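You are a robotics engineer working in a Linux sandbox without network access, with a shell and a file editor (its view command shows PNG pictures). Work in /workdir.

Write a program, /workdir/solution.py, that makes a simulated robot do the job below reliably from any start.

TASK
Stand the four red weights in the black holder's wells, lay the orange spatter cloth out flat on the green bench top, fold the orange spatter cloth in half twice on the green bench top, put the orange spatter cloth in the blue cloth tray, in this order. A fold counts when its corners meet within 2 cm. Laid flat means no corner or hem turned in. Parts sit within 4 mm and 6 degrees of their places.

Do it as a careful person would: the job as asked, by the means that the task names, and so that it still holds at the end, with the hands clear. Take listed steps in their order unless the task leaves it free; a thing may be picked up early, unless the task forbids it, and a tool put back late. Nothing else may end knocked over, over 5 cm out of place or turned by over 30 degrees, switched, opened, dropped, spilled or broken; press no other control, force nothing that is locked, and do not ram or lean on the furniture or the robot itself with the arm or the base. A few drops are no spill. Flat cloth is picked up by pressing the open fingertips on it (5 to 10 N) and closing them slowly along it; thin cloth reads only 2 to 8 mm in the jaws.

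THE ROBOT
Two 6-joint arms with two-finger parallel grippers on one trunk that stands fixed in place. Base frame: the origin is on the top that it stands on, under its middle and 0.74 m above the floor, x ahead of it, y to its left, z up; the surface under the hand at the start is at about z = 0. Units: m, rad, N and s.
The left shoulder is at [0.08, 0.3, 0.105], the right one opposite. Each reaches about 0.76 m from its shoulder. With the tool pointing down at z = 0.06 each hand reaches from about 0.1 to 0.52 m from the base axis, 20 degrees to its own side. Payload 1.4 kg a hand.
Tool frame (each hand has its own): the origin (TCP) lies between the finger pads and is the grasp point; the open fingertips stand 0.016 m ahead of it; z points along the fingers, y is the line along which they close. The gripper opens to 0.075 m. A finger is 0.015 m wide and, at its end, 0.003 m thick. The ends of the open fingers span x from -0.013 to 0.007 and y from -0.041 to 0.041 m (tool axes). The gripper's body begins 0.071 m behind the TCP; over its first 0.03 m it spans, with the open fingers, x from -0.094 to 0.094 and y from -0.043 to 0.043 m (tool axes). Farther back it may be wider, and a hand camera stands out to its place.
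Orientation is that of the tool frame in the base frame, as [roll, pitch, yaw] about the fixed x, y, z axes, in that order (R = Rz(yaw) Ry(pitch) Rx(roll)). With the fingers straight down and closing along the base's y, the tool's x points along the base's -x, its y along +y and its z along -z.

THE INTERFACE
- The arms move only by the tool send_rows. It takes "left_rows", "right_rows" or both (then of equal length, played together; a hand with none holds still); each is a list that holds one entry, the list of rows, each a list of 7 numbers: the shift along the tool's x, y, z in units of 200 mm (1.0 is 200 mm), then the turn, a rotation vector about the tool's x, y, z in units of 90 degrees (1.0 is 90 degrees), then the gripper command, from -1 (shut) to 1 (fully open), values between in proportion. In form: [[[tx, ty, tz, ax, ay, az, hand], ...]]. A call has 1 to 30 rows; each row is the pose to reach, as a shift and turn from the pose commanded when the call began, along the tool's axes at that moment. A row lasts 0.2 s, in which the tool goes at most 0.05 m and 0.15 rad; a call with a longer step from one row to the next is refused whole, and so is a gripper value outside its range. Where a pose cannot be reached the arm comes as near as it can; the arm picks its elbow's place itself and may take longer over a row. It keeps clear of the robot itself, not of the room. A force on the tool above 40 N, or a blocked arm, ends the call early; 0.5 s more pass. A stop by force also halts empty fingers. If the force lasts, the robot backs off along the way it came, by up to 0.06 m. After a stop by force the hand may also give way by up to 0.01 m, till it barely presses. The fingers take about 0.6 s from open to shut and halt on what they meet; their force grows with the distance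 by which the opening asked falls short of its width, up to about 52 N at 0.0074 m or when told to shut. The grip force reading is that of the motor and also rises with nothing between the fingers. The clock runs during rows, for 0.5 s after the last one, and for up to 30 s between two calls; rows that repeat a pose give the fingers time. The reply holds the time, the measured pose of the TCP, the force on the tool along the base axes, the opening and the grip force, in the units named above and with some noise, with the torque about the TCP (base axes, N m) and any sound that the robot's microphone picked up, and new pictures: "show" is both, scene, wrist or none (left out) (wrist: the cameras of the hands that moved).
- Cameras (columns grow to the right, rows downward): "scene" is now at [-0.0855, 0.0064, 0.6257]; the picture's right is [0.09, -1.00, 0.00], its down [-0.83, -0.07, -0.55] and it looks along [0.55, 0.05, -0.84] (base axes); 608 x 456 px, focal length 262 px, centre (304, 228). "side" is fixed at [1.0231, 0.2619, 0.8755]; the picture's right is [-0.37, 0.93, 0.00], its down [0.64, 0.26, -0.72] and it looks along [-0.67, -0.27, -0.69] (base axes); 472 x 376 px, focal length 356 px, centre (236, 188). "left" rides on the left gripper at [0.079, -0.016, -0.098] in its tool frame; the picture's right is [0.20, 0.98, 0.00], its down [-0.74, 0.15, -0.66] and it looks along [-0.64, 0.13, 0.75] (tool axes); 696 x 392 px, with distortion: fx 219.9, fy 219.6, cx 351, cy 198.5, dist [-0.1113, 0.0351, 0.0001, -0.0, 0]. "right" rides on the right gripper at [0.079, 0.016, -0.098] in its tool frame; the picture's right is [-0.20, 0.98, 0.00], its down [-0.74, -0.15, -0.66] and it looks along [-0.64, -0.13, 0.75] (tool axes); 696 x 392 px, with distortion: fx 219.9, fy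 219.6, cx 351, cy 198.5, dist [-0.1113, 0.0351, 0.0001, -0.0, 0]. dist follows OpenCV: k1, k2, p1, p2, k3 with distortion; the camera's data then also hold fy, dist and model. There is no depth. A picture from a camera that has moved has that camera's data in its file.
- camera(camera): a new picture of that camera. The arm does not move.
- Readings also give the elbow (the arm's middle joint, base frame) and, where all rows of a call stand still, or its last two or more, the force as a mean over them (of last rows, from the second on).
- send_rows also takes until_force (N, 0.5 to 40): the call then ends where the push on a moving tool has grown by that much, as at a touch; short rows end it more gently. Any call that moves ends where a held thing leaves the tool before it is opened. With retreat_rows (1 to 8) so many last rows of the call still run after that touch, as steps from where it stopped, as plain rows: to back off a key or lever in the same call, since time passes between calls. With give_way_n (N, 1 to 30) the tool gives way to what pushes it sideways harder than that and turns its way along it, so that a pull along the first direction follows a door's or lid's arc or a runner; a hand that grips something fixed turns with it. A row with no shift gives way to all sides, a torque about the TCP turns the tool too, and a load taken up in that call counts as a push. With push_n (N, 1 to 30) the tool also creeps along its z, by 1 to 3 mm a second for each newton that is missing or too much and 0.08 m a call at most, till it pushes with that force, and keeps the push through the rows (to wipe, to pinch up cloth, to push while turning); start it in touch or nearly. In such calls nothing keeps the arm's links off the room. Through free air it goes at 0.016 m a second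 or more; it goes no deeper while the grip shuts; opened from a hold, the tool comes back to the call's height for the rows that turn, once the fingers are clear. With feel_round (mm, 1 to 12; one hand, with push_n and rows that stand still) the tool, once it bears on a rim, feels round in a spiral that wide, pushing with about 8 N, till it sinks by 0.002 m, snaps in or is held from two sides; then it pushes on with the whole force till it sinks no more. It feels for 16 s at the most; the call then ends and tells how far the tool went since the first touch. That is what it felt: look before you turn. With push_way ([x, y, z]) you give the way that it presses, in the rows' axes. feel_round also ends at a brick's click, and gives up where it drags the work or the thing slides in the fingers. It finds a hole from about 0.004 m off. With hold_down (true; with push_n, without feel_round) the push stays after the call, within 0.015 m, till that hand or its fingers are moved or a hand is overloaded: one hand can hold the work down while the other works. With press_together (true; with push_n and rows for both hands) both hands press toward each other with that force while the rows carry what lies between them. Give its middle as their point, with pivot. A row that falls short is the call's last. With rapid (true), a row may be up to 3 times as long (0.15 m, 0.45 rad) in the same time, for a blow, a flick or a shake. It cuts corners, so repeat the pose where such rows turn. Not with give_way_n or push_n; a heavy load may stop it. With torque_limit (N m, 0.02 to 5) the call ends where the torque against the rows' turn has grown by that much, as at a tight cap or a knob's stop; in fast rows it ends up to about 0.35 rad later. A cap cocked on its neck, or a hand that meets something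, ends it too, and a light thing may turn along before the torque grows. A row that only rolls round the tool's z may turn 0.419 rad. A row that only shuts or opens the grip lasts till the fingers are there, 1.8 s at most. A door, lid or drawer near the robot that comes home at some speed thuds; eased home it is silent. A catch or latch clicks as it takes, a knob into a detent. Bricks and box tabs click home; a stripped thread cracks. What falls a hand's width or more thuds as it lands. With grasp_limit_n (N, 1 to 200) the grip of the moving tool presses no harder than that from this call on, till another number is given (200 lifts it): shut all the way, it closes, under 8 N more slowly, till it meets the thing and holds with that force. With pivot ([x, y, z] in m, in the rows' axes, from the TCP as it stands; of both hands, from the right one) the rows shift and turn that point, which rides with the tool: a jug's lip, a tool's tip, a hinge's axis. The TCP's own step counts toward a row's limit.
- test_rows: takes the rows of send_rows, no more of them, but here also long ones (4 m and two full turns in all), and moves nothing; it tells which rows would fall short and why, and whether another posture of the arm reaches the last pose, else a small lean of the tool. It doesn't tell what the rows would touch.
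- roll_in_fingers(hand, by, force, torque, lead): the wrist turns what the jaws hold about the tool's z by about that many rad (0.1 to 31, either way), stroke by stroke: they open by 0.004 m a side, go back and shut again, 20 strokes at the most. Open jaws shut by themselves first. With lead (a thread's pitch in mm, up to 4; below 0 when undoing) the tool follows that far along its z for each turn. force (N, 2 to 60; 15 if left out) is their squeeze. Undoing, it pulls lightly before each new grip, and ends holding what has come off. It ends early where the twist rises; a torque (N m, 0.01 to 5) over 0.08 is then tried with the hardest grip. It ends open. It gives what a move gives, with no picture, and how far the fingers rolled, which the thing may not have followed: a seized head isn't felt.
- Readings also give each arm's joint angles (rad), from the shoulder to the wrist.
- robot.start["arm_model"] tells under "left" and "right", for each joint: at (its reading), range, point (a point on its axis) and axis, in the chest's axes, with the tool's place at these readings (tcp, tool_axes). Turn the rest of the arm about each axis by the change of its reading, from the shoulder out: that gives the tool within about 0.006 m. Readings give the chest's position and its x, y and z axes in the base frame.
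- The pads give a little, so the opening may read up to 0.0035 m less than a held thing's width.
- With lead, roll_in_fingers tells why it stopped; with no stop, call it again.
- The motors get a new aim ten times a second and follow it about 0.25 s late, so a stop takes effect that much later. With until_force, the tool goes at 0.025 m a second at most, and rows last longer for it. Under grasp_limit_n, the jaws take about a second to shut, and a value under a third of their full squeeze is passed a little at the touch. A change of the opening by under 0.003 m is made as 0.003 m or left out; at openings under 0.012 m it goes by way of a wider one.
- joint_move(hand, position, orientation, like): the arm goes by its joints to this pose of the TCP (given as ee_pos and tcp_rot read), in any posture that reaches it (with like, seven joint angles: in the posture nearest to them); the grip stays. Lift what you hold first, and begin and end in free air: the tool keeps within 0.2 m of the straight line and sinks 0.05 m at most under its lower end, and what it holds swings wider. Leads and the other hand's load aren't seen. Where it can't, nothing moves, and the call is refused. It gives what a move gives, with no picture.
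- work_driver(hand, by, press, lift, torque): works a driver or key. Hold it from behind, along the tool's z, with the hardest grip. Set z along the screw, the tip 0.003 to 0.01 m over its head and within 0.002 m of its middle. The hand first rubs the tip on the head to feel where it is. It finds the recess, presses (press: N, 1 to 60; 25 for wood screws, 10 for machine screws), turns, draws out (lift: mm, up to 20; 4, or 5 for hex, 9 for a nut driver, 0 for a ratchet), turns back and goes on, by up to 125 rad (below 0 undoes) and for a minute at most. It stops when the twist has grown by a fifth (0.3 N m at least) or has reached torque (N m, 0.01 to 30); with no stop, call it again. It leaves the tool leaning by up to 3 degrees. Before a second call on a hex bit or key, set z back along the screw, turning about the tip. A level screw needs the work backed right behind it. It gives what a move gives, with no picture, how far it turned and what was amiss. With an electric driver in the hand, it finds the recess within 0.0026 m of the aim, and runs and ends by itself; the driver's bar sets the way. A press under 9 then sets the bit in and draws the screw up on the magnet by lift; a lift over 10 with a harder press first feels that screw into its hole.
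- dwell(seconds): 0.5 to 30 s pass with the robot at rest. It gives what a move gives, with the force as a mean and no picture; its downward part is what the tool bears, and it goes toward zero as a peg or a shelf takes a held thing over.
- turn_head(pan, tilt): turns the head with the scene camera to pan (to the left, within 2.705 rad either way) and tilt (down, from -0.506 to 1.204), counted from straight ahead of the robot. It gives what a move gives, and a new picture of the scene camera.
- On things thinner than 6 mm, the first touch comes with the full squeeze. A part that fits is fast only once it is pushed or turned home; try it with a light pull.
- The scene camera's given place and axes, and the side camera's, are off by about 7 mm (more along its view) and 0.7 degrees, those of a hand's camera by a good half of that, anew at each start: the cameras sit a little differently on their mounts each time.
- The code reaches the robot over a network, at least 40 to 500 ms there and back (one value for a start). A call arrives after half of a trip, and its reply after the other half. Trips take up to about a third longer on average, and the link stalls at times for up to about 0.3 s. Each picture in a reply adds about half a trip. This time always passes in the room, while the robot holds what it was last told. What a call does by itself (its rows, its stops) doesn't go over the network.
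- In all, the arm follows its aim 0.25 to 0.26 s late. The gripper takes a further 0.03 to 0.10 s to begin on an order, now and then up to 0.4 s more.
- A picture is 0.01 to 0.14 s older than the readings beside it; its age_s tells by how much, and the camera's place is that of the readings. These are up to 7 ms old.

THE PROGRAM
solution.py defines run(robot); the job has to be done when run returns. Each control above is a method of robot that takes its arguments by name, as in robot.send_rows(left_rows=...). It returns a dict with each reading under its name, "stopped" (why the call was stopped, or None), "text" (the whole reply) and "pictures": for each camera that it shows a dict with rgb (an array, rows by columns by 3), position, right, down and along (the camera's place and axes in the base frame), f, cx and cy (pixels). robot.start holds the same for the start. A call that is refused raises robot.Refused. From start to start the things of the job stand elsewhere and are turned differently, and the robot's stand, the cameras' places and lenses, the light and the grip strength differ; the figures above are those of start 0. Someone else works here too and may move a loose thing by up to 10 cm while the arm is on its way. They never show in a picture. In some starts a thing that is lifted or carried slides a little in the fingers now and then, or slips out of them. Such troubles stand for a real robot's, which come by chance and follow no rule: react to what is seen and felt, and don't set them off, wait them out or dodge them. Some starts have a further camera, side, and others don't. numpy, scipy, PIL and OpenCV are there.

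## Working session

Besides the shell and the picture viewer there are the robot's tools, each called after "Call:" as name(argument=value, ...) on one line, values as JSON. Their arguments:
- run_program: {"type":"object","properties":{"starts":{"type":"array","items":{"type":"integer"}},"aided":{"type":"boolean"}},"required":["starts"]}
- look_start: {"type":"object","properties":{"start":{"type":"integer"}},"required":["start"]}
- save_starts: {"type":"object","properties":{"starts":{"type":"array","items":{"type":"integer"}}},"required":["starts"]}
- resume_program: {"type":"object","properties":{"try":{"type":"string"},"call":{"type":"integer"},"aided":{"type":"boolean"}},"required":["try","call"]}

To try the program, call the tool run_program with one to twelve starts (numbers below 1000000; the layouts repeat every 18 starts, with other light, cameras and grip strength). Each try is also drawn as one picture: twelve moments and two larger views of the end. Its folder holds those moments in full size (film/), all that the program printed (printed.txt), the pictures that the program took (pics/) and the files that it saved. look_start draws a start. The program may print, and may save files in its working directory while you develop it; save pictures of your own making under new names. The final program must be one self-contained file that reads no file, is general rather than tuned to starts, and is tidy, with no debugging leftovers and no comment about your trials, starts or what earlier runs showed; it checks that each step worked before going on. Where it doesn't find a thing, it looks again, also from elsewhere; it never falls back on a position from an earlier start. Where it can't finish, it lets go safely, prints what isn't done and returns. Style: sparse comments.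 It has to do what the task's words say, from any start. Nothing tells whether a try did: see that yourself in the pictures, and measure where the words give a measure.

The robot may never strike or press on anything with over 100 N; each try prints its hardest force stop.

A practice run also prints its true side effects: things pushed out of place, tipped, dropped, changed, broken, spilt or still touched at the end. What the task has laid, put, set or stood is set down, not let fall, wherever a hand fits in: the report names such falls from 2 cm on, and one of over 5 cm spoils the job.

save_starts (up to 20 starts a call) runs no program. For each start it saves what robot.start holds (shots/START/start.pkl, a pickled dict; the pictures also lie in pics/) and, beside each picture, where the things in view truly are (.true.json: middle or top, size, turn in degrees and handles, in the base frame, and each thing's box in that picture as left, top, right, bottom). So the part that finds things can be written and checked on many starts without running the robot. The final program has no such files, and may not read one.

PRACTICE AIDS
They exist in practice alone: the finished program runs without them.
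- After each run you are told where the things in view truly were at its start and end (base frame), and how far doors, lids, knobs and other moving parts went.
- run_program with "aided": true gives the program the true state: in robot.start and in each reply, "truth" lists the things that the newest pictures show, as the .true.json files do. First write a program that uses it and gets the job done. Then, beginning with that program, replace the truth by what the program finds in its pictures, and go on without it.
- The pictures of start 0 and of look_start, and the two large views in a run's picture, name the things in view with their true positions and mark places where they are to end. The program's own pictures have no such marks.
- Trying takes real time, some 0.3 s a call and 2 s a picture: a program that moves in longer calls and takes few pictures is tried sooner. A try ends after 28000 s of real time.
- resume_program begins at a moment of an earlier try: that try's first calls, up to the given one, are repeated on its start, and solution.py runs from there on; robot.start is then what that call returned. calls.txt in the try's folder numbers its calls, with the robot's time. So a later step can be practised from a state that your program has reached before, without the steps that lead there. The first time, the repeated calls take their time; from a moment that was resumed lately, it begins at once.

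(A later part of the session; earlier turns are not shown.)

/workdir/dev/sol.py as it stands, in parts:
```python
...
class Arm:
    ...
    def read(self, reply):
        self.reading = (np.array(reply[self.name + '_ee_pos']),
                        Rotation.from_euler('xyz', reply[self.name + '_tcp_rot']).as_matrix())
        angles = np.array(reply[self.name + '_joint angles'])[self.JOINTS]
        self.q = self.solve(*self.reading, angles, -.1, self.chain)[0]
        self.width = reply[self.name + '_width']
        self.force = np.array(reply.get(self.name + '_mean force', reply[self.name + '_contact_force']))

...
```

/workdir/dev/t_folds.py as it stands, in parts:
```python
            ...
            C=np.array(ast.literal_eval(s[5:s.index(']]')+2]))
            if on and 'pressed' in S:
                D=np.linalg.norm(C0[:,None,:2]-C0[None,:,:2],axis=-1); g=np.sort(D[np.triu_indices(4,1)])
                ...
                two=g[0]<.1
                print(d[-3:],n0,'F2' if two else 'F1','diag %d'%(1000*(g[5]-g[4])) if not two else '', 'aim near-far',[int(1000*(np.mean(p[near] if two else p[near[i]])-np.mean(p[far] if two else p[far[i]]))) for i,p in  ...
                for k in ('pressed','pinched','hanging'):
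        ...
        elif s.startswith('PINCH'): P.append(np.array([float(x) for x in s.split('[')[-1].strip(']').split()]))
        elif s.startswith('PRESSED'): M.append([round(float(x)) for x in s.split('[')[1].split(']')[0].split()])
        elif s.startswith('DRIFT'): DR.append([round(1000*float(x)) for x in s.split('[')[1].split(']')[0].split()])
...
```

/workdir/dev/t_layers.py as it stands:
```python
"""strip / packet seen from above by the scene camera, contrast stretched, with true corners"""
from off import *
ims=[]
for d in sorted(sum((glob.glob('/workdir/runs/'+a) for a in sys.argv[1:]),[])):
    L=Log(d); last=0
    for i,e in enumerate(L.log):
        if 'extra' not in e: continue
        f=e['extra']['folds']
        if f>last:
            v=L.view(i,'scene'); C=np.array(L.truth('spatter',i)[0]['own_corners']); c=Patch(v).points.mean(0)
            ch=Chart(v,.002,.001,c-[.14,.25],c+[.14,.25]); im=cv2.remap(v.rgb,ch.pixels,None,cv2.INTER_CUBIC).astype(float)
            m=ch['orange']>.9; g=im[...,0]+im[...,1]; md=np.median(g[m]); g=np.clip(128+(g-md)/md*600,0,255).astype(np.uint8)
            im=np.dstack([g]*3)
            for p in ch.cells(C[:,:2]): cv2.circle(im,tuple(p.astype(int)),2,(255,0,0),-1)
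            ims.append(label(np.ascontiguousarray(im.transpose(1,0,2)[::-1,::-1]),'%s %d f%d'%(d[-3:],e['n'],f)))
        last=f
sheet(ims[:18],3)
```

```bash
cd /workdir/dev; python3 - <<'E'
s=open('t_folds.py').read()
s=s.replace("if on and 'pressed' in S:","if on and 'pinched' in S:").replace("elif s.startswith('PRESSED'): M.append([round(float(x)) for x in s.split('[')[1].split(']')[0].split()])","elif s.startswith('MISSES'): M=list(ast.literal_eval(s[7:]).values())")
s=s.replace("""'aim near-far',[int(1000*(np.mean(p[near] if two else p[near[i]])-np.mean(p[far] if two else p[far[i]]))) for i,p in enumerate(P)],""","").replace("'drift',DR,","")
open('t_folds.py','w').write(s)
E
python3 t_folds.py '055*'; python3 t_layers.py '055*' ; sed -i 's/sheet(ims\[:18\],3)/sheet([cv2.resize(i,None,fx=.75,fy=.75,interpolation=cv2.INTER_AREA) for i in ims[:24]],4)/' t_layers.py; python3 t_layers.py '055*'
```

```text
156 106 F1 diag 17 miss [[-0.7, 4.6], [-0.9, -2.5]] held ['0.0022', '0.0022']
       pinched near moved [[18, 5], [19, -7]] far moved [[-15, 3], [-18, -6]]
       hanging near-far [[-37, -9, -9], [-7, -14, -3]]
       end near-far [[1, -6], [1, -7]]
156 133 F2  miss [[-0.1, -4.1], [0.8, 2.5]] held ['0.0043', '0.0045']
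       pinched near moved [[35, 1], [39, 3]] far moved [[-27, -8], [-33, -6]]
       hanging near-far [[-3, 3, 21], [-16, 14, 0]]
       end near-far [[-26, 6], [-3, 6]]
157 295 F1 diag 0 miss [[0.1, 0.6], [-0.6, 0.9]] held ['0.0024', '0.0024']
       pinched near moved [[21, 3], [16, 1]] far moved [[-20, -2], [-26, -7]]
       hanging near-far [[-5, 2, -5], [-18, 6, 0]]
       end near-far [[0, 0], [3, -1]]
158 106 F1 diag 13 miss [[0.1, -2.2], [2.0, 0.5]] held ['0.0022', '0.0022']
       pinched near moved [[16, 2], [16, -5]] far moved [[-21, 4], [-21, -4]]
       hanging near-far [[-16, -10, -5], [-5, -11, -3]]
       end near-far [[0, -7], [1, -7]]
158 136 F2  miss [[-0.3, 1.2], [-1.1, -1.1]] held ['0.0035', '0.0051']
       pinched near moved [[31, 3], [39, 0]] far moved [[-37, 2], [-39, 2]]
       hanging near-far [[-4, 5, -2], [-24, 11, 11]]
       end near-far [[0, 6], [-17, 3]]
159 181 F1 diag 0 miss [[0.7, 3.5], [-0.7, -3.2]] held ['0.0022', '0.0024']
       pinched near moved [[16, 1], [17, -6]] far moved [[-19, -5], [-36, -10]]
       hanging near-far [[-8, 13, -5], [18, 10, -15]]
       end near-far [[0, 12], [8, 12]]
159 204 F2  miss [[0.6, 5.5], [-0.7, -6.0]] held ['0.0043', '0.0037']
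       pinched near moved [[28, -10], [32, -7]] far moved [[-29, 2], [-31, 3]]
       hanging near-far [[-24, 4, 3], [-27, 12, 30]]
       end near-far [[-15, 8], [-26, 9]]
160 171 F1 diag 3 miss [[-0.3, 2.1], [0.3, -0.5]] held ['0.0023', '0.0023']
       pinched near moved [[20, 2], [16, -4]] far moved [[-18, 6], [-18, -3]]
       hanging near-far [[-15, -5, -3], [-11, -3, -4]]
       end near-far [[1, -1], [0, -3]]
160 194 F2  miss [[0.7, -4.6], [0.4, -0.7]] held ['0.0046', '0.0047']
       pinched near moved [[43, 11], [39, 10]] far moved [[-35, -5], [-28, -7]]
       hanging near-far [[-13, 19, 2], [3, 13, 30]]
       end near-far [[-8, 9], [-34, 14]]
161 247 F1 diag 4 miss [[-1.1, 2.4], [-1.0, 2.3]] held ['0.0023', '0.0023']
       pinched near moved [[17, 2], [16, -1]] far moved [[-17, -8], [-32, -19]]
       hanging near-far [[-30, 13, -12], [2, 14, -12]]
       end near-far [[8, 15], [16, 9]]
161 282 F2  miss [[-0.7, 0.2], [-0.9, -1.1]] held ['0.0133', '0.0035']
       pinched near moved [[31, -13], [36, -10]] far moved [[-18, -5], [-21, -2]]
       hanging near-far [[-18, -7, 13], [-29, -3, 33]]
       end near-far [[-18, -14], [-32, -1]]
162 132 F1 diag 15 miss [[0.8, 3.5], [-1.0, -1.4]] held ['0.0021', '0.0021']
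       pinched near moved [[15, 5], [15, -5]] far moved [[-21, 2], [-20, -3]]
       hanging near-far [[-12, -15, -8], [-3, -10, -6]]
       end near-far [[2, -8], [1, -7]]
162 153 F2  miss [[0.8, -1.5], [0.8, -0.8]] held ['0.0063', '0.0114']
       pinched near moved [[33, -4], [33, -4]] far moved [[-37, 2], [-35, 3]]
       hanging near-far [[2, -8, 15], [-34, 48, -15]]
       end near-far [[-18, 2], [11, 86]]
162 221 F1 diag 11 miss [[-0.5, 0.5], [-0.2, 1.0]] held ['0.0021', '0.0021']
       pinched near moved [[16, 10], [17, -10]] far moved [[-24, 6], [-21, 0]]
       hanging near-far [[-32, -3, -7], [-19, -3, -5]]
       end near-far [[1, -1], [1, -5]]
162 242 F2  miss [[-0.1, 0.3], [-0.4, 0.9]] held ['0.0042', '0.0039']
       pinched near moved [[29, -3], [28, -2]] far moved [[-37, 0], [-38, 2]]
       hanging near-far [[-21, 6, -4], [0, 8, -10]]
       end near-far [[-1, 1], [6, 4]]
163 159 F1 diag 24 miss [[-1.0, 1.9], [-2.2, -3.1]] held ['0.0023', '0.0023']
       pinched near moved [[19, -2], [22, -1]] far moved [[-18, 3], [-18, -3]]
       hanging near-far [[3, -14, 10], [-8, -6, -5]]
       end near-far [[-15, -16], [2, -2]]
163 188 F2  miss [[-1.3, -2.4], [0.4, -5.7]] held ['0.0046', '0.0042']
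       pinched near moved [[30, 0], [32, 0]] far moved [[-38, 12], [-39, 13]]
       hanging near-far [[-5, -5, 4], [-16, -22, 0]]
       end near-far [[-5, -4], [-4, -26]]
164 105 F1 diag 10 miss [[1.0, -1.5], [-2.5, -1.7]] held ['0.0022', '0.0022']
       pinched near moved [[15, 6], [18, -4]] far moved [[-22, 2], [-18, -4]]
       hanging near-far [[-18, -7, -7], [-6, -6, -6]]
       end near-far [[1, -2], [1, -3]]
164 134 F2  miss [[0.0, 0.7], [1.0, -3.8]] held ['0.0043', '0.0047']
       pinched near moved [[28, 4], [28, 4]] far moved [[-38, 3], [-38, 3]]
       hanging near-far [[-2, 0, 3], [-6, -2, -7]]
       end near-far [[-6, 2], [-2, 2]]
165 141 F1 diag 12 miss [[-0.4, -1.7], [2.4, 1.3]] held ['0.0024', '0.0021']
       pinched near moved [[20, 8], [19, -9]] far moved [[-17, 2], [-19, -3]]
       hanging near-far [[-40, -13, -6], [0, -12, -2]]
       end near-far [[3, -5], [0, -7]]
165 170 F2  miss [[-0.6, 0.2], [0.2, -1.0]] held ['0.0038', '0.0105']
       pinched near moved [[35, -3], [36, -2]] far moved [[-34, -1], [-31, 1]]
       hanging near-far [[-15, 107, -71], [-23, -62, 72]]
       end near-far [[83, 143], [-102, -119]]
166 153 F1 diag 11 miss [[0.7, -1.8], [-0.3, -0.0]] held ['0.0027', '0.0023']
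       pinched near moved [[28, 8], [16, 2]] far moved [[-18, 6], [-20, -10]]
       hanging near-far [[-19, -1, 12], [-8, -1, -5]]
       end near-far [[-13, 0], [0, -1]]
166 176 F2  miss [[-0.6, 0.4], [0.7, 1.2]] held ['0.0055', '0.0051']
       pinched near moved [[44, 2], [38, 4]] far moved [[-37, 2], [-37, 2]]
       hanging near-far [[-7, 6, 19], [-14, 18, -8]]
       end near-far [[-17, 8], [3, 17]]
```

View /workdir/view/a.png

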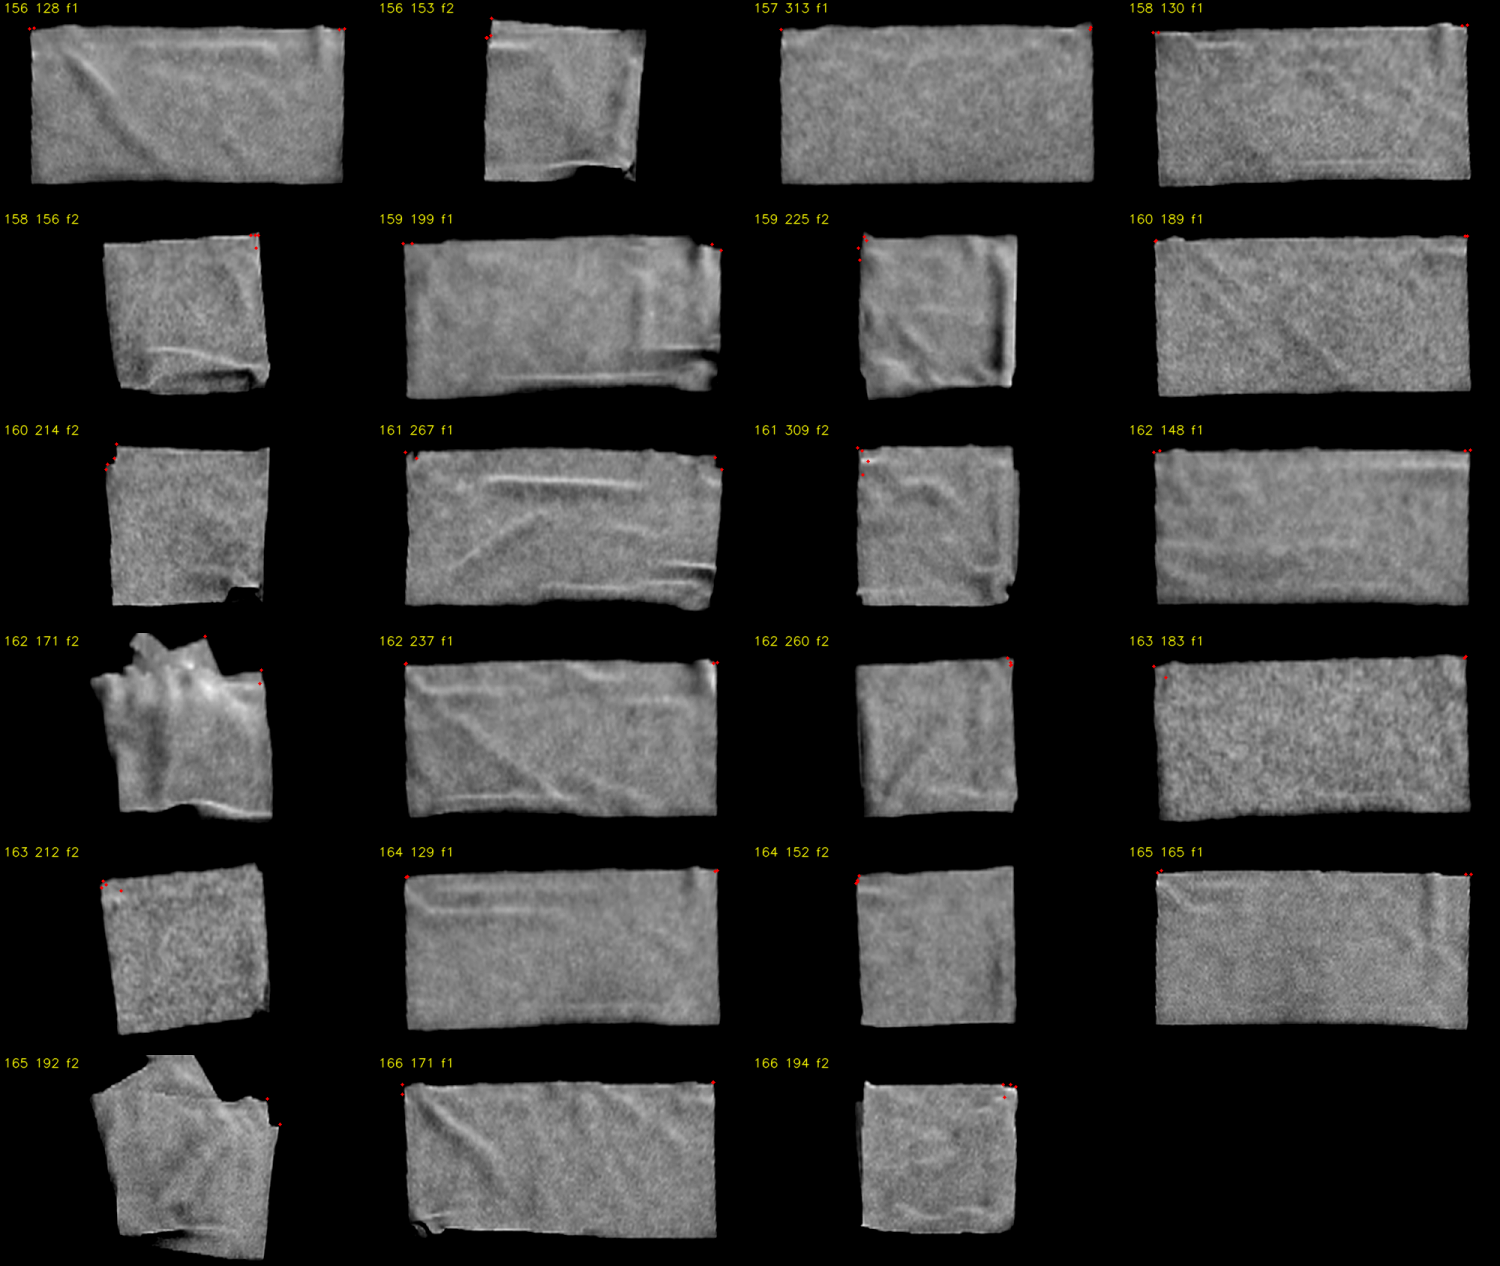

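```bash
cd /workdir; wc -l src/*.py; cat src/1_core.py
```

```text
  356 src/1_core.py
  273 src/2_vision.py
   82 src/2_vision_cloth.py
  164 src/3_setup.py
  284 src/4_weights.py
  189 src/5_hands.py
  405 src/6_cloth.py
   22 src/7_main.py
 1775 total
"""Stands the weights in the holder, then spreads the cloth, folds it twice and lays it in the tray."""
import itertools
from collections import namedtuple
from contextlib import suppress

import cv2
import numpy as np
from scipy.ndimage import map_coordinates
from scipy.optimize import least_squares
from scipy.spatial.transform import Rotation

UP = np.array([0., 0., 1.])
TIP = .016
OPEN = .075


class Unfinished(Exception):
    pass


class Stopped(Exception):
    pass


# ---------------------------------------------------------------- geometry

def turn(vector):
    return cv2.Rodrigues(np.asarray(vector, float))[0]


def turn_of(R):
    return Rotation.from_matrix(R).as_rotvec()


def norm(v):
    return np.linalg.norm(v, axis=-1)


def unit(v):
    return v / np.maximum(norm(v), 1e-12)[..., None]


def bearing(v):
    return np.arctan2(v[1], v[0])


def towards(angle):
    return np.array([np.cos(angle), np.sin(angle)])


def across(v):
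    return np.stack([-v[..., 1], v[..., 0]], -1)


def wrap(angle):
    return (angle + np.pi) % (2 * np.pi) - np.pi


def nearest_side(yaw, angle):
    """Of the four bearings of a square's sides, the one nearest to an angle."""
    return angle + wrap(4 * (yaw - angle)) / 4


def at(xy, z):
    return np.array([xy[0], xy[1], z])


def tool(heading, lean=0., roll=0.):
    """Fingers down, leaning towards the heading and closing across it, then rolled about themselves."""
    return turn(UP * heading) @ turn([0, -lean, 0]) @ np.diag([-1., 1., -1.]) @ turn(-UP * roll)


def square(centre, yaw, size):
    """Corners of a rectangle, anticlockwise from the near right one."""
    return centre[:2] + np.array([[-1, -1], [1, -1], [1, 1], [-1, 1]]) * np.divide(size, 2) @ turn(UP * yaw)[:2, :2].T


def outside(pose, size, points):
    """How far points lie outside a square."""
    return np.abs((points - pose[:2]) @ turn(UP * pose[2])[:2, :2]).max(-1) - size / 2


def gap_to_path(points, a, b):
    share = np.clip((points - a) @ (b - a) / max((b - a) @ (b - a), 1e-9), 0, 1)
    return norm(points - a - share[:, None] * (b - a)).min(initial=1.)


# ---------------------------------------------------------------- arms

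Step = namedtuple('Step', 'p R jaw press rows pace', defaults=(None, None, None, None, 1, .04))


class Arm:
    """Kinematics of one arm, with the calibrated difference between its readings and the truth."""
    JOINTS = [0, 1, 3, 4, 5, 6]
    STIFFNESS = np.array([80., 80., 80., 20., 10., 10.])
    SAG = np.array([0., -.002, .002, -.002, 0., 0.])
    LAG, LAG_PER_REACH = np.array([.005, .004, .015, .017, .009, .01]), np.array([0., .04, 0., 0., 0., 0.])

    def __init__(self, name, start):
        model, chest = start['arm_model'][name], np.array(start['chest position'])
        self.name, self.side = name, 1 if name == 'left' else -1
        self.home = np.array(model['at'])[self.JOINTS]
        self.low, self.high = np.array(model['range'])[self.JOINTS].T
        self.low[2] = .42
        self.points = np.array(model['point'])[self.JOINTS] + chest
        self.axes = unit(np.array(model['axis'])[self.JOINTS])
        self.tcp = np.array(model['tcp']) + chest
        self.tcp_axes = Rotation.from_matrix(np.array(model['tool_axes']).T).as_matrix()
        self.base = self.points[0, :2]
        self.home_jacobian = self.chain(self.posture(at(self.base + [.34, 0], .1)))[2][:3]
        self.error = np.zeros(9)
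        self.way = np.zeros(6)
        self.jaw, self.press = OPEN, 0.
        self.obstacles = []
        self.read(start)
        self.rebase()
        camera = start['pictures'][name]
        p, R = self.reading
        self.lens_turn = Rotation.from_matrix(np.array([camera[k] for k in ('right', 'down', 'along')]) @ R).as_matrix()
        self.lens_place = R.T @ (camera['position'] - p)

    def posture(self, p):
        return np.array([bearing(p[:2] - self.base) * self.axes[0, 2], .4, 1.45, 1.2, 1.57, 0.])

    def links(self, q):
        R, t, points, axes = np.eye(3), np.zeros(3), [], []
        for axis, point, angle in zip(self.axes, self.points, q - self.home):
            points.append(R @ point + t)
            axes.append(R @ axis)
            Q = turn(axis * angle)
            t, R = t + R @ (point - Q @ point), R @ Q
        return np.array(points), np.array(axes), R @ self.tcp + t, R @ self.tcp_axes

    def chain(self, q):
        points, axes, p, R = self.links(q)
        return p, R, np.vstack([np.cross(axes, p - points).T, axes.T])

    def true(self, q, error=None):
        error = self.error if error is None else error
        p, R, J = self.chain(q + error[:6])
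        return p + error[6:9] - self.home_jacobian @ error[:6], R, J

    def solve(self, p, R, q=None, margin=.07, model=None):
        """Joint readings that put the tool at a pose, or as near as they can, and the miss."""
        q = self.posture(p) if q is None else q
        low, high = self.low + margin, self.high - margin
        for _ in range(25):
            now, axes, J = (model or self.true)(q)
            miss = np.r_[p - now, .1 * turn_of(R @ axes.T)]
            if norm(miss) < 5e-5:
                break
            J[3:] *= .1
            for _ in range(3):
                change = J.T @ np.linalg.solve(J @ J.T + 2e-5 * np.eye(6), miss)
                blocked = ((q <= low) & (change < 0)) | ((q >= high) & (change > 0))
                if not blocked.any():
                    break
                J[:, blocked] = 0
            q = np.clip(q + change / max(1., 2 * np.abs(change).max()), low, high)
            if norm(change) < 1e-4:
                break
        return q, norm(miss)

    def has_room(self, p, R):
        """Whether the wrist and the camera keep off the head's pole, the arm's base and the things on the bench."""
        lens, wrist = p + R @ self.lens_place, p - .1 * R[:, 2]
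        if min(norm(lens[:2]), norm((p - .185 * R[:, 2])[:2])) < .085:
            return False
        if any(lens[2] < height + .03 and outside(pose, size, lens[:2]) < .02 for pose, size, height in self.obstacles):
            return False
        return p[2] > .2 or norm(lens[:2] - self.base) > .1 and norm(wrist[:2] - self.base) > .115

    def reaches(self, p, R):
        return self.has_room(p, R) and self.solve(p, R)[1] < 5e-4

    def heading(self, p):
        return bearing(p[:2] - self.base)

    def read(self, reply):
        self.reading = (np.array(reply[self.name + '_ee_pos']),
                        Rotation.from_euler('xyz', reply[self.name + '_tcp_rot']).as_matrix())
        angles = np.array(reply[self.name + '_joint angles'])[self.JOINTS]
        self.q = self.solve(*self.reading, angles, -.1, self.chain)[0]
        self.width = reply[self.name + '_width']
        self.force = np.array(reply.get(self.name + '_mean force', reply[self.name + '_contact_force']))

    def rebase(self):
        """After a stop the commanded pose is only roughly known, until the arm is anchored again."""
        self.aim, self.goal_q, self.press, self.adrift = self.reading, self.q, 0., True

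    @property
    def pose(self):
        return self.true(self.q)[:2]

    @property
    def goal(self):
        return self.true(self.goal_q)[:2]

    def command(self, p, R, press):
        """The pose to ask for, so that the soft joints come to rest at p, R and press down."""
        q = self.solve(p, R, self.goal_q, .03)[0]
        self.way = np.clip(self.way + (q - self.goal_q) / .003, -1, 1)
        self.goal_q, self.press = q, press
        bend = -press * self.chain(q)[2][2] / self.STIFFNESS
        lag = self.LAG + self.LAG_PER_REACH * norm(p[:2] - self.base)
        return self.chain(np.clip(q + self.SAG + lag * self.way + bend, self.low, self.high))[:2]


class Rig:
    """Both arms and the cameras; moves are given in true base coordinates."""

    def __init__(self, robot):
        self.robot = robot
        self.left, self.right = self.arms = [Arm(name, robot.start) for name in ('left', 'right')]
        self.scene_error = np.zeros(6)
        self.views = {}

    def call(self, name, **arguments):
        try:
            reply = getattr(self.robot, name)(**arguments)
        except self.robot.Refused as refusal:
            raise Stopped(str(refusal))
        for arm in self.arms:
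            if arm.name + '_ee_pos' in reply:
                arm.read(reply)
        self.views = {arm: View(reply['pictures'][arm.name], arm) for arm in self.arms
                      if arm.name in reply.get('pictures', {})}
        return reply

    def look(self, arm=None):
        picture = self.call('camera', camera=arm.name if arm else 'scene')['pictures']
        return self.views[arm] if arm else View(picture['scene']).corrected(self.scene_error)

    def anchor(self, arm, p, R):
        """A move by the joints, after which the commanded pose is known again."""
        q = arm.solve(p, R)[0]
        aim = arm.chain(q)[:2]
        self.call('joint_move', hand=arm.name, position=aim[0].tolist(),
                  orientation=Rotation.from_matrix(aim[1]).as_euler('xyz').tolist(),
                  like=np.insert(q, 2, 0.).tolist())
        arm.aim, arm.goal_q, arm.press, arm.adrift = aim, q, 0., False

    def move(self, plans, look=False, rest=1, rapid=False):
        """Plays one list of steps for each arm, together."""
        tracks = {arm: [] for arm in plans}
        for steps in zip(*plans.values()):
            legs, count = [], 1
            for arm, step in zip(plans, steps):
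                p, R = arm.goal
                shift = np.zeros(3) if step.p is None else step.p - p
                twist = np.zeros(3) if step.R is None else turn_of(step.R @ R.T)
                legs.append((arm, step, p, R, shift, twist, arm.jaw, arm.press))
                count = max(count, step.rows, int(np.ceil(max(norm(shift) / step.pace, norm(twist) / (.36 if rapid else .12)))))
            for arm, step, p, R, shift, twist, jaw, press in legs:
                arm.jaw = jaw if step.jaw is None else step.jaw
                end = press if step.press is None else step.press
                for share in np.arange(1, count + 1) / count:
                    pose = arm.command(p + share * shift, turn(share * twist) @ R, press + share * (end - press))
                    tracks[arm].append((*pose, jaw + share * (arm.jaw - jaw) if step.rows > 1 else arm.jaw))
        self.play(tracks, look, rest, rapid)

    def go(self, arm, *steps, **options):
        self.move({arm: steps}, **options)
        return self.views.get(arm)

    def play(self, tracks, look, rest, rapid):
        rows, last = [], [arm.aim for arm in tracks]
        for row in zip(*tracks.values()):
            twists = [turn_of(new[1] @ old[1].T) for old, new in zip(last, row)]
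            parts = int(max(max(norm(new[0] - old[0]) / .049, norm(twist) / .148)
                            for old, new, twist in zip(last, row, twists)) / (3 if rapid else 1)) + 1
            rows += [[(old[0] + share * (new[0] - old[0]), turn(share * twist) @ old[1], new[2])
                      for old, new, twist in zip(last, row, twists)] for share in np.arange(1, parts + 1) / parts]
            last = row
        rows += rows[-1:] * rest
        while rows:
            count = 1
            while count < min(30, len(rows)) and all(
                    norm(turn_of(arm.aim[1].T @ row[1])) < 2.9 for arm, row in zip(tracks, rows[count])):
                count += 1
            batch, rows, arguments = rows[:count], rows[count:], {'rapid': True} if rapid else {}
            for i, arm in enumerate(tracks):
                p, R = arm.aim
                arguments[arm.name + '_rows'] = [[
                    [*(R.T @ (row[i][0] - p) / .2).tolist(), *(turn_of(R.T @ row[i][1]) / (np.pi / 2)).tolist(),
                     float(np.clip(2 * row[i][2] / OPEN - 1, -1, 1))] for row in batch]]
            self.send(tracks, show='wrist' if look and not rows else 'none', **arguments)
            for i, arm in enumerate(tracks):
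                arm.aim = batch[-1][i][:2]

    def send(self, arms, **arguments):
        try:
            reply = self.call('send_rows', **arguments)
            reason = reply['stopped'] or next((key for key in reply if 'out of reach' in key), None)
            if reason:
                raise Stopped(reason)
        except Stopped:
            for arm in arms:
                arm.rebase()
            raise

    def grip(self, arms, jaws, force):
        """Works the fingers alone; a new force makes shut fingers squeeze afresh."""
        rows = [[[0.] * 6 + [float(2 * jaw / OPEN - 1)] for jaw in jaws]]
        for arm in arms:
            arm.jaw = jaws[-1]
        self.send(arms, show='none', grasp_limit_n=force, **{arm.name + '_rows': rows for arm in arms})

    def other(self, arm):
        return self.right if arm is self.left else self.left

    def route(self, arm, p, R, height=.13):
        """Steps that rise, swing round the arm's base at a safe height and come down to a pose."""
        now, axes = arm.goal
        steps = []
        for share in (0, .25, .5, .75, 1):
            heading = arm.heading(now) + share * wrap(arm.heading(p) - arm.heading(now))
            reach = norm(now[:2] - arm.base) * (1 - share) + norm(p[:2] - arm.base) * share
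            point = at(arm.base + reach * towards(heading), max(height, now[2] + share * (p[2] - now[2])))
            ends = [turn(UP * (heading - arm.heading(x))) @ Q for x, Q in ((now, axes), (p, R))]
            rolls = [arm.solve(x, Q)[0][5] for x, Q in ((now, axes), (p, R))]
            spin = -arm.axes[5] @ arm.tcp_axes[:, 2] * (rolls[0] - rolls[1])
            twist = turn_of(ends[1] @ turn(-UP * spin) @ ends[0].T)
            Q = turn(share * twist) @ ends[0] @ turn(UP * spin * share)
            for lean in np.arange(0, .8, .1):
                leant = turn(lean * at(-across(towards(heading)), 0)) @ Q
                if arm.reaches(point, leant):
                    Q = leant
                    break
            steps.append(Step(point, Q, press=0.))
        return steps + [Step(p, R)]

    def park(self, *arms, heading=1.45):
        """Takes the hands out to the sides, clear of the bench and of the scene camera's view."""
        poses = {arm: (at(arm.base + .28 * towards(heading * arm.side), .14), tool(heading * arm.side, .2)) for arm in arms}
        for group in [arms] + [[arm] for arm in arms] * 2:
            group = [arm for arm in group if norm(arm.goal[0] - poses[arm][0]) > .01]
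            try:
                self.move({arm: self.route(arm, *poses[arm]) for arm in group}, rest=0)
            except Stopped:
                self.rise(*group, let_go=False)
        for arm in arms * 2:
            if arm.adrift:
                with suppress(Stopped):
                    self.anchor(arm, *poses[arm])
        if any(arm.adrift for arm in arms):
            raise Stopped('an arm cannot get clear')

    def rise(self, *arms, let_go=True):
        """Gets up off the bench after a mishap, slantwise if straight up is barred."""
        for x, y in (0, 0), (.05, 0), (0, .05), (-.05, 0):
            with suppress(Stopped):
                return self.move({arm: [Step(jaw=max(arm.jaw, .045) if let_go else None, press=0., rows=4),
                                        Step(at(arm.goal[0] + [x, y * arm.side, 0], max(arm.goal[0][2], .1)), pace=.025)]
                                  for arm in arms})
```

```bash
cd /workdir; cat src/5_hands.py
```

```text
# ---------------------------------------------------------------- handling cloth

PRESS = 10.


class Hands:
    """Pinching, carrying and letting go of cloth."""

    def __init__(self, rig):
        self.rig = rig
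        self.roll = {}
        self.twist = {}  # a held corner: from the way in which the cloth leaves the fingers to the hand's heading

    @staticmethod
    def holds(arm):
        return arm.jaw == 0 and arm.width > .0002

    @staticmethod
    def toe(R):
        """The lowest point of the fingers' ends, from the TCP."""
        return R @ [.001 - .006 * np.clip(R[2, 0] / .08, -1, 1), 0., TIP]

    def touching(self, point, R, height=0.):
        return at(point, height) - self.toe(R)

    def can_touch(self, arm, point, R):
        clear = min(norm(point), norm(point - arm.base)) > .155 and norm(point - self.rig.other(arm).base) > .19
        return clear and all(arm.reaches(self.touching(point, R, height), R) for height in (0., .04))

    def stance(self, arm, point, wanted, slack):
        """Cost and axes of a hand of about this heading, with both fingertips on the bench and some reach to spare."""
        options = []
        for heading in wanted + np.arange(-slack, slack + .01, .15):
            outward = np.cos(heading - arm.heading(point))
            if outward > -.4:
                options += [(abs(heading - wanted) + .6 * abs(lean) + .1 * (1 - outward) + .5 * (not spare), spare, heading,
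                             lean * np.sign(outward)) for lean in np.arange(-.4, .75, .1) for spare in (0., .025)]
        for cost, spare, heading, lean in sorted(options):
            R = tool(heading, lean)
            if self.can_touch(arm, point + spare * unit(point - arm.base), R) and self.can_touch(arm, point, R):
                return cost, R
        return np.inf, None

    def upright(self, arm, point, heading, least=-.6):
        """The least leaning axes with which the fingertips touch a point."""
        for lean in sorted(np.arange(least, .75, .1), key=abs):
            if self.can_touch(arm, point, tool(heading, lean)):
                return tool(heading, lean)
        raise Stopped('out of reach')

    @staticmethod
    def nearest_axes(arm, p, roll):
        """The tool's axes at p with the least lean and about this roll."""
        leans = np.arange(-.6, 1.9, .07)
        leans = leans[np.argsort(np.abs(leans - max(0., 3 * p[2] - .35) - .01))]
        for wanted in (roll, np.copysign(1.1, roll)):
            for lean in leans:
                R = tool(arm.heading(p), lean, wanted)
                if arm.reaches(p, R):
                    return R
        return tool(arm.heading(p), np.clip(3 * p[2] + .5, 0, 1.4), np.clip(roll, -1.4, 1.4))

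    def hover(self, grips, height=.05):
        """Brings the open hands over their grips, each a point and the tool's axes; gives their pictures."""
        self.rig.move({arm: self.rig.route(arm, self.touching(point, R, height), R)[:-1]
                       + [Step(self.touching(point, R, height), R, OPEN)] for arm, (point, R) in grips.items()}, look=True)
        return self.rig.views

    def standing(self, arm, view=None):
        """The point between the pressed fingertips: by the readings, or by the nearer finger in a scene picture."""
        p, R = arm.pose
        point, way = (p + self.toe(R))[:2], unit(R[:2, 1]) * np.sign(R[0, 1])
        if view is None:
            return point
        toe = find_toe(view, point - (arm.jaw / 2 + .003) * way, way)
        return None if toe is None else toe + (arm.jaw / 2 + .004) * way

    def press_on(self, grips, jaw, misses=None):
        """Presses the fingertips on, and again where they come to rest off their aim; misses() measures that exactly."""
        aims, lifts, slack = dict(grips), {arm: [] for arm in grips}, .0012 if misses else .0035
        for tries_left in range(4 if misses else 1, -1, -1):
            self.rig.move({arm: lift + [Step(jaw=jaw), Step(self.touching(*aims[arm], .014), aims[arm][1], press=0., pace=.012),
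                                        Step(self.touching(*aims[arm]), pace=.007), Step(press=PRESS, rows=3)]
                           for arm, lift in lifts.items()})
            off = misses() if misses else {arm: grips[arm][0] - self.standing(arm) for arm in lifts}
            lifts = {arm: [Step(press=0.), Step(self.touching(*aims[arm], .014))] for arm, miss in off.items()
                     if abs(miss @ aims[arm][1][:2, 1]) > slack or norm(miss) > .007}
            if not lifts or not tries_left:
                return aims
            aims.update({arm: (aims[arm][0] + off[arm], aims[arm][1]) for arm in lifts})

    def pinch(self, grips, jaw, forces=(40., 45.), widths=(.0003, .02), misses=None):
        """Gathers a ridge of cloth between the pressed fingertips; one of the wrong thickness is smoothed out again."""
        rig = self.rig
        aims = self.press_on(grips, jaw, misses)
        for jaws, force in [(np.arange(.016, jaw - .003, .007)[::-1], 200.)] + [([0., 0.], force) for force in forces]:
            try:
                rig.grip(grips, jaws, force)
            except Stopped:
                rig.move({arm: [Step(self.touching(*aim), aim[1], press=PRESS), Step(rows=3)] for arm, aim in aims.items()})
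        if not all(widths[0] < arm.width < widths[1] for arm in grips):
            rig.grip(grips, [jaw / 2, jaw], 200.)
        rig.move({arm: [Step(press=0.), Step(self.touching(*aim, .025), pace=.012)] for arm, aim in aims.items()}, rest=0)
        for arm, (point, R) in grips.items():
            self.roll[arm] = wrap(bearing(-R[:, 0]) - arm.heading(point))
        self.confirm(grips)

    def confirm(self, arms):
        if not all(self.holds(arm) for arm in arms):
            raise Stopped('the cloth is not in the fingers')

    def carry(self, *legs, pace=.035, rest=0, rapid=False):
        """Each leg gives each arm a place, and the bearing in which the cloth leaves its fingers there, or None."""
        plans = {arm: [] for arm in legs[0]}
        for goals in legs:
            starts = {arm: (steps[-1].p if steps else arm.goal[0], self.roll[arm]) for arm, steps in plans.items()}
            shares = np.linspace(0, 1, 2 + int(max(norm(goals[arm][0] - starts[arm][0]) for arm in goals) / .07))[1:]
            for arm, (goal, body) in goals.items():
                start, roll = starts[arm]
                if body is not None:
                    self.roll[arm] = np.clip(wrap(body + self.twist[arm] - arm.heading(goal)), -1.6, 1.6)
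                path = [(start + share * (goal - start), roll + share * (self.roll[arm] - roll)) for share in shares]
                plans[arm] += [Step(p, self.nearest_axes(arm, p, roll), press=0., pace=pace) for p, roll in path]
        self.rig.move(plans, rest=rest, rapid=rapid)
        self.confirm(plans)

    def carry_both(self, path, y, span, behind=0., **options):
        """Takes two corners abreast along a path of x and z."""
        self.carry(*({arm: (np.array([x, y + arm.side * span / 2, z]), -arm.side * (np.pi / 2 + behind))
                      for arm in self.rig.arms} for x, z in path), **options)

    def stretch(self, x, y, z):
        """Draws the hands apart until the cloth holds them back, but not so far as to skew it; gives their distance."""
        left, right = self.rig.arms
        span = np.clip(norm(left.pose[0] - right.pose[0]) - .03, .2, .45)
        self.carry_both([(x, z)], y, span)
        while span < .505:
            span = min(span + .03, .505)
            self.carry_both([(x, z)], y, span, pace=.012, rest=1)
            if span - norm(left.pose[0] - right.pose[0]) > .017:
                break
        return norm(left.pose[0] - right.pose[0])

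    @staticmethod
    def least_lean(span):
        """Hands that are close together lean apart."""
        return .37 if span < .25 else -.5

    def abreast(self, centre, yaw, span, tilt, pace=.03):
        """Steps for two hands that hold a fold across the yaw, with their fingers tilted towards it."""
        steps, line, least = {}, -across(towards(yaw)), self.least_lean(span)
        changes = sorted(itertools.product(np.arange(-.8, .85, .1), np.arange(least, least + 1.05, .1)),
                         key=lambda change: abs(change[0]) + 1.5 * abs(change[1]))
        for arm in self.rig.arms:
            p = np.array(centre) - at(arm.side * span / 2 * line, 0)
            options = [turn(at(line, 0) * (tilt + more)) @ tool(bearing(line * arm.side), lean) for more, lean in changes]
            steps[arm] = Step(p, next((R for R in options if arm.reaches(p, R)), options[0]), press=0., pace=pace)
        return steps

    def together(self, *steps, rest=0):
        self.rig.move({arm: [step[arm] for step in steps] for arm in self.rig.arms}, rest=rest)
        self.confirm(self.rig.arms)

    def let_go(self, *arms):
        self.rig.move({arm: [Step(jaw=.055, rows=4), Step(arm.goal[0] + .04 * UP - .04 * arm.goal[1][:, 2])] for arm in arms},
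                      rest=0)

    def stroke(self, arm, path, spots, least_lean=-.6):
        """Fingertip poses that follow a spot of the cloth along its path; the first of the spots that is within reach."""
        for spot, swivel in itertools.product(spots, (0., .5, -.5, 1., -1., 1.5, -1.5)):
            points = np.array([pose[:2] + turn(UP * pose[2])[:2, :2] @ spot for pose in path])
            headings = path[:, 2] - path[:, 2].mean() + arm.heading(points.mean(0)) * min(1., np.ptp(path[:, 2])) + swivel
            with suppress(Stopped):
                return [(point, self.upright(arm, point, heading, least_lean)) for point, heading in zip(points, headings)]
        return None

    def slide(self, strokes, jaw=0.):
        """Drags the cloth along the bench under the fingertips."""
        if not all(strokes.values()):
            raise Stopped('out of reach')
        plans = {}
        for arm, poses in strokes.items():
            plans[arm] = self.rig.route(arm, self.touching(*poses[0], .04), poses[0][1]) + [
                Step(jaw=jaw, rows=2), Step(self.touching(*poses[0]), pace=.01), Step(press=5., rows=2),
                *(Step(self.touching(*pose), pose[1], pace=.012) for pose in poses[1:]),
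                Step(rows=2), Step(press=0.), Step(self.touching(*poses[-1], .04), pace=.02), Step(jaw=max(jaw, .02))]
        self.rig.move(plans, rest=0)
```

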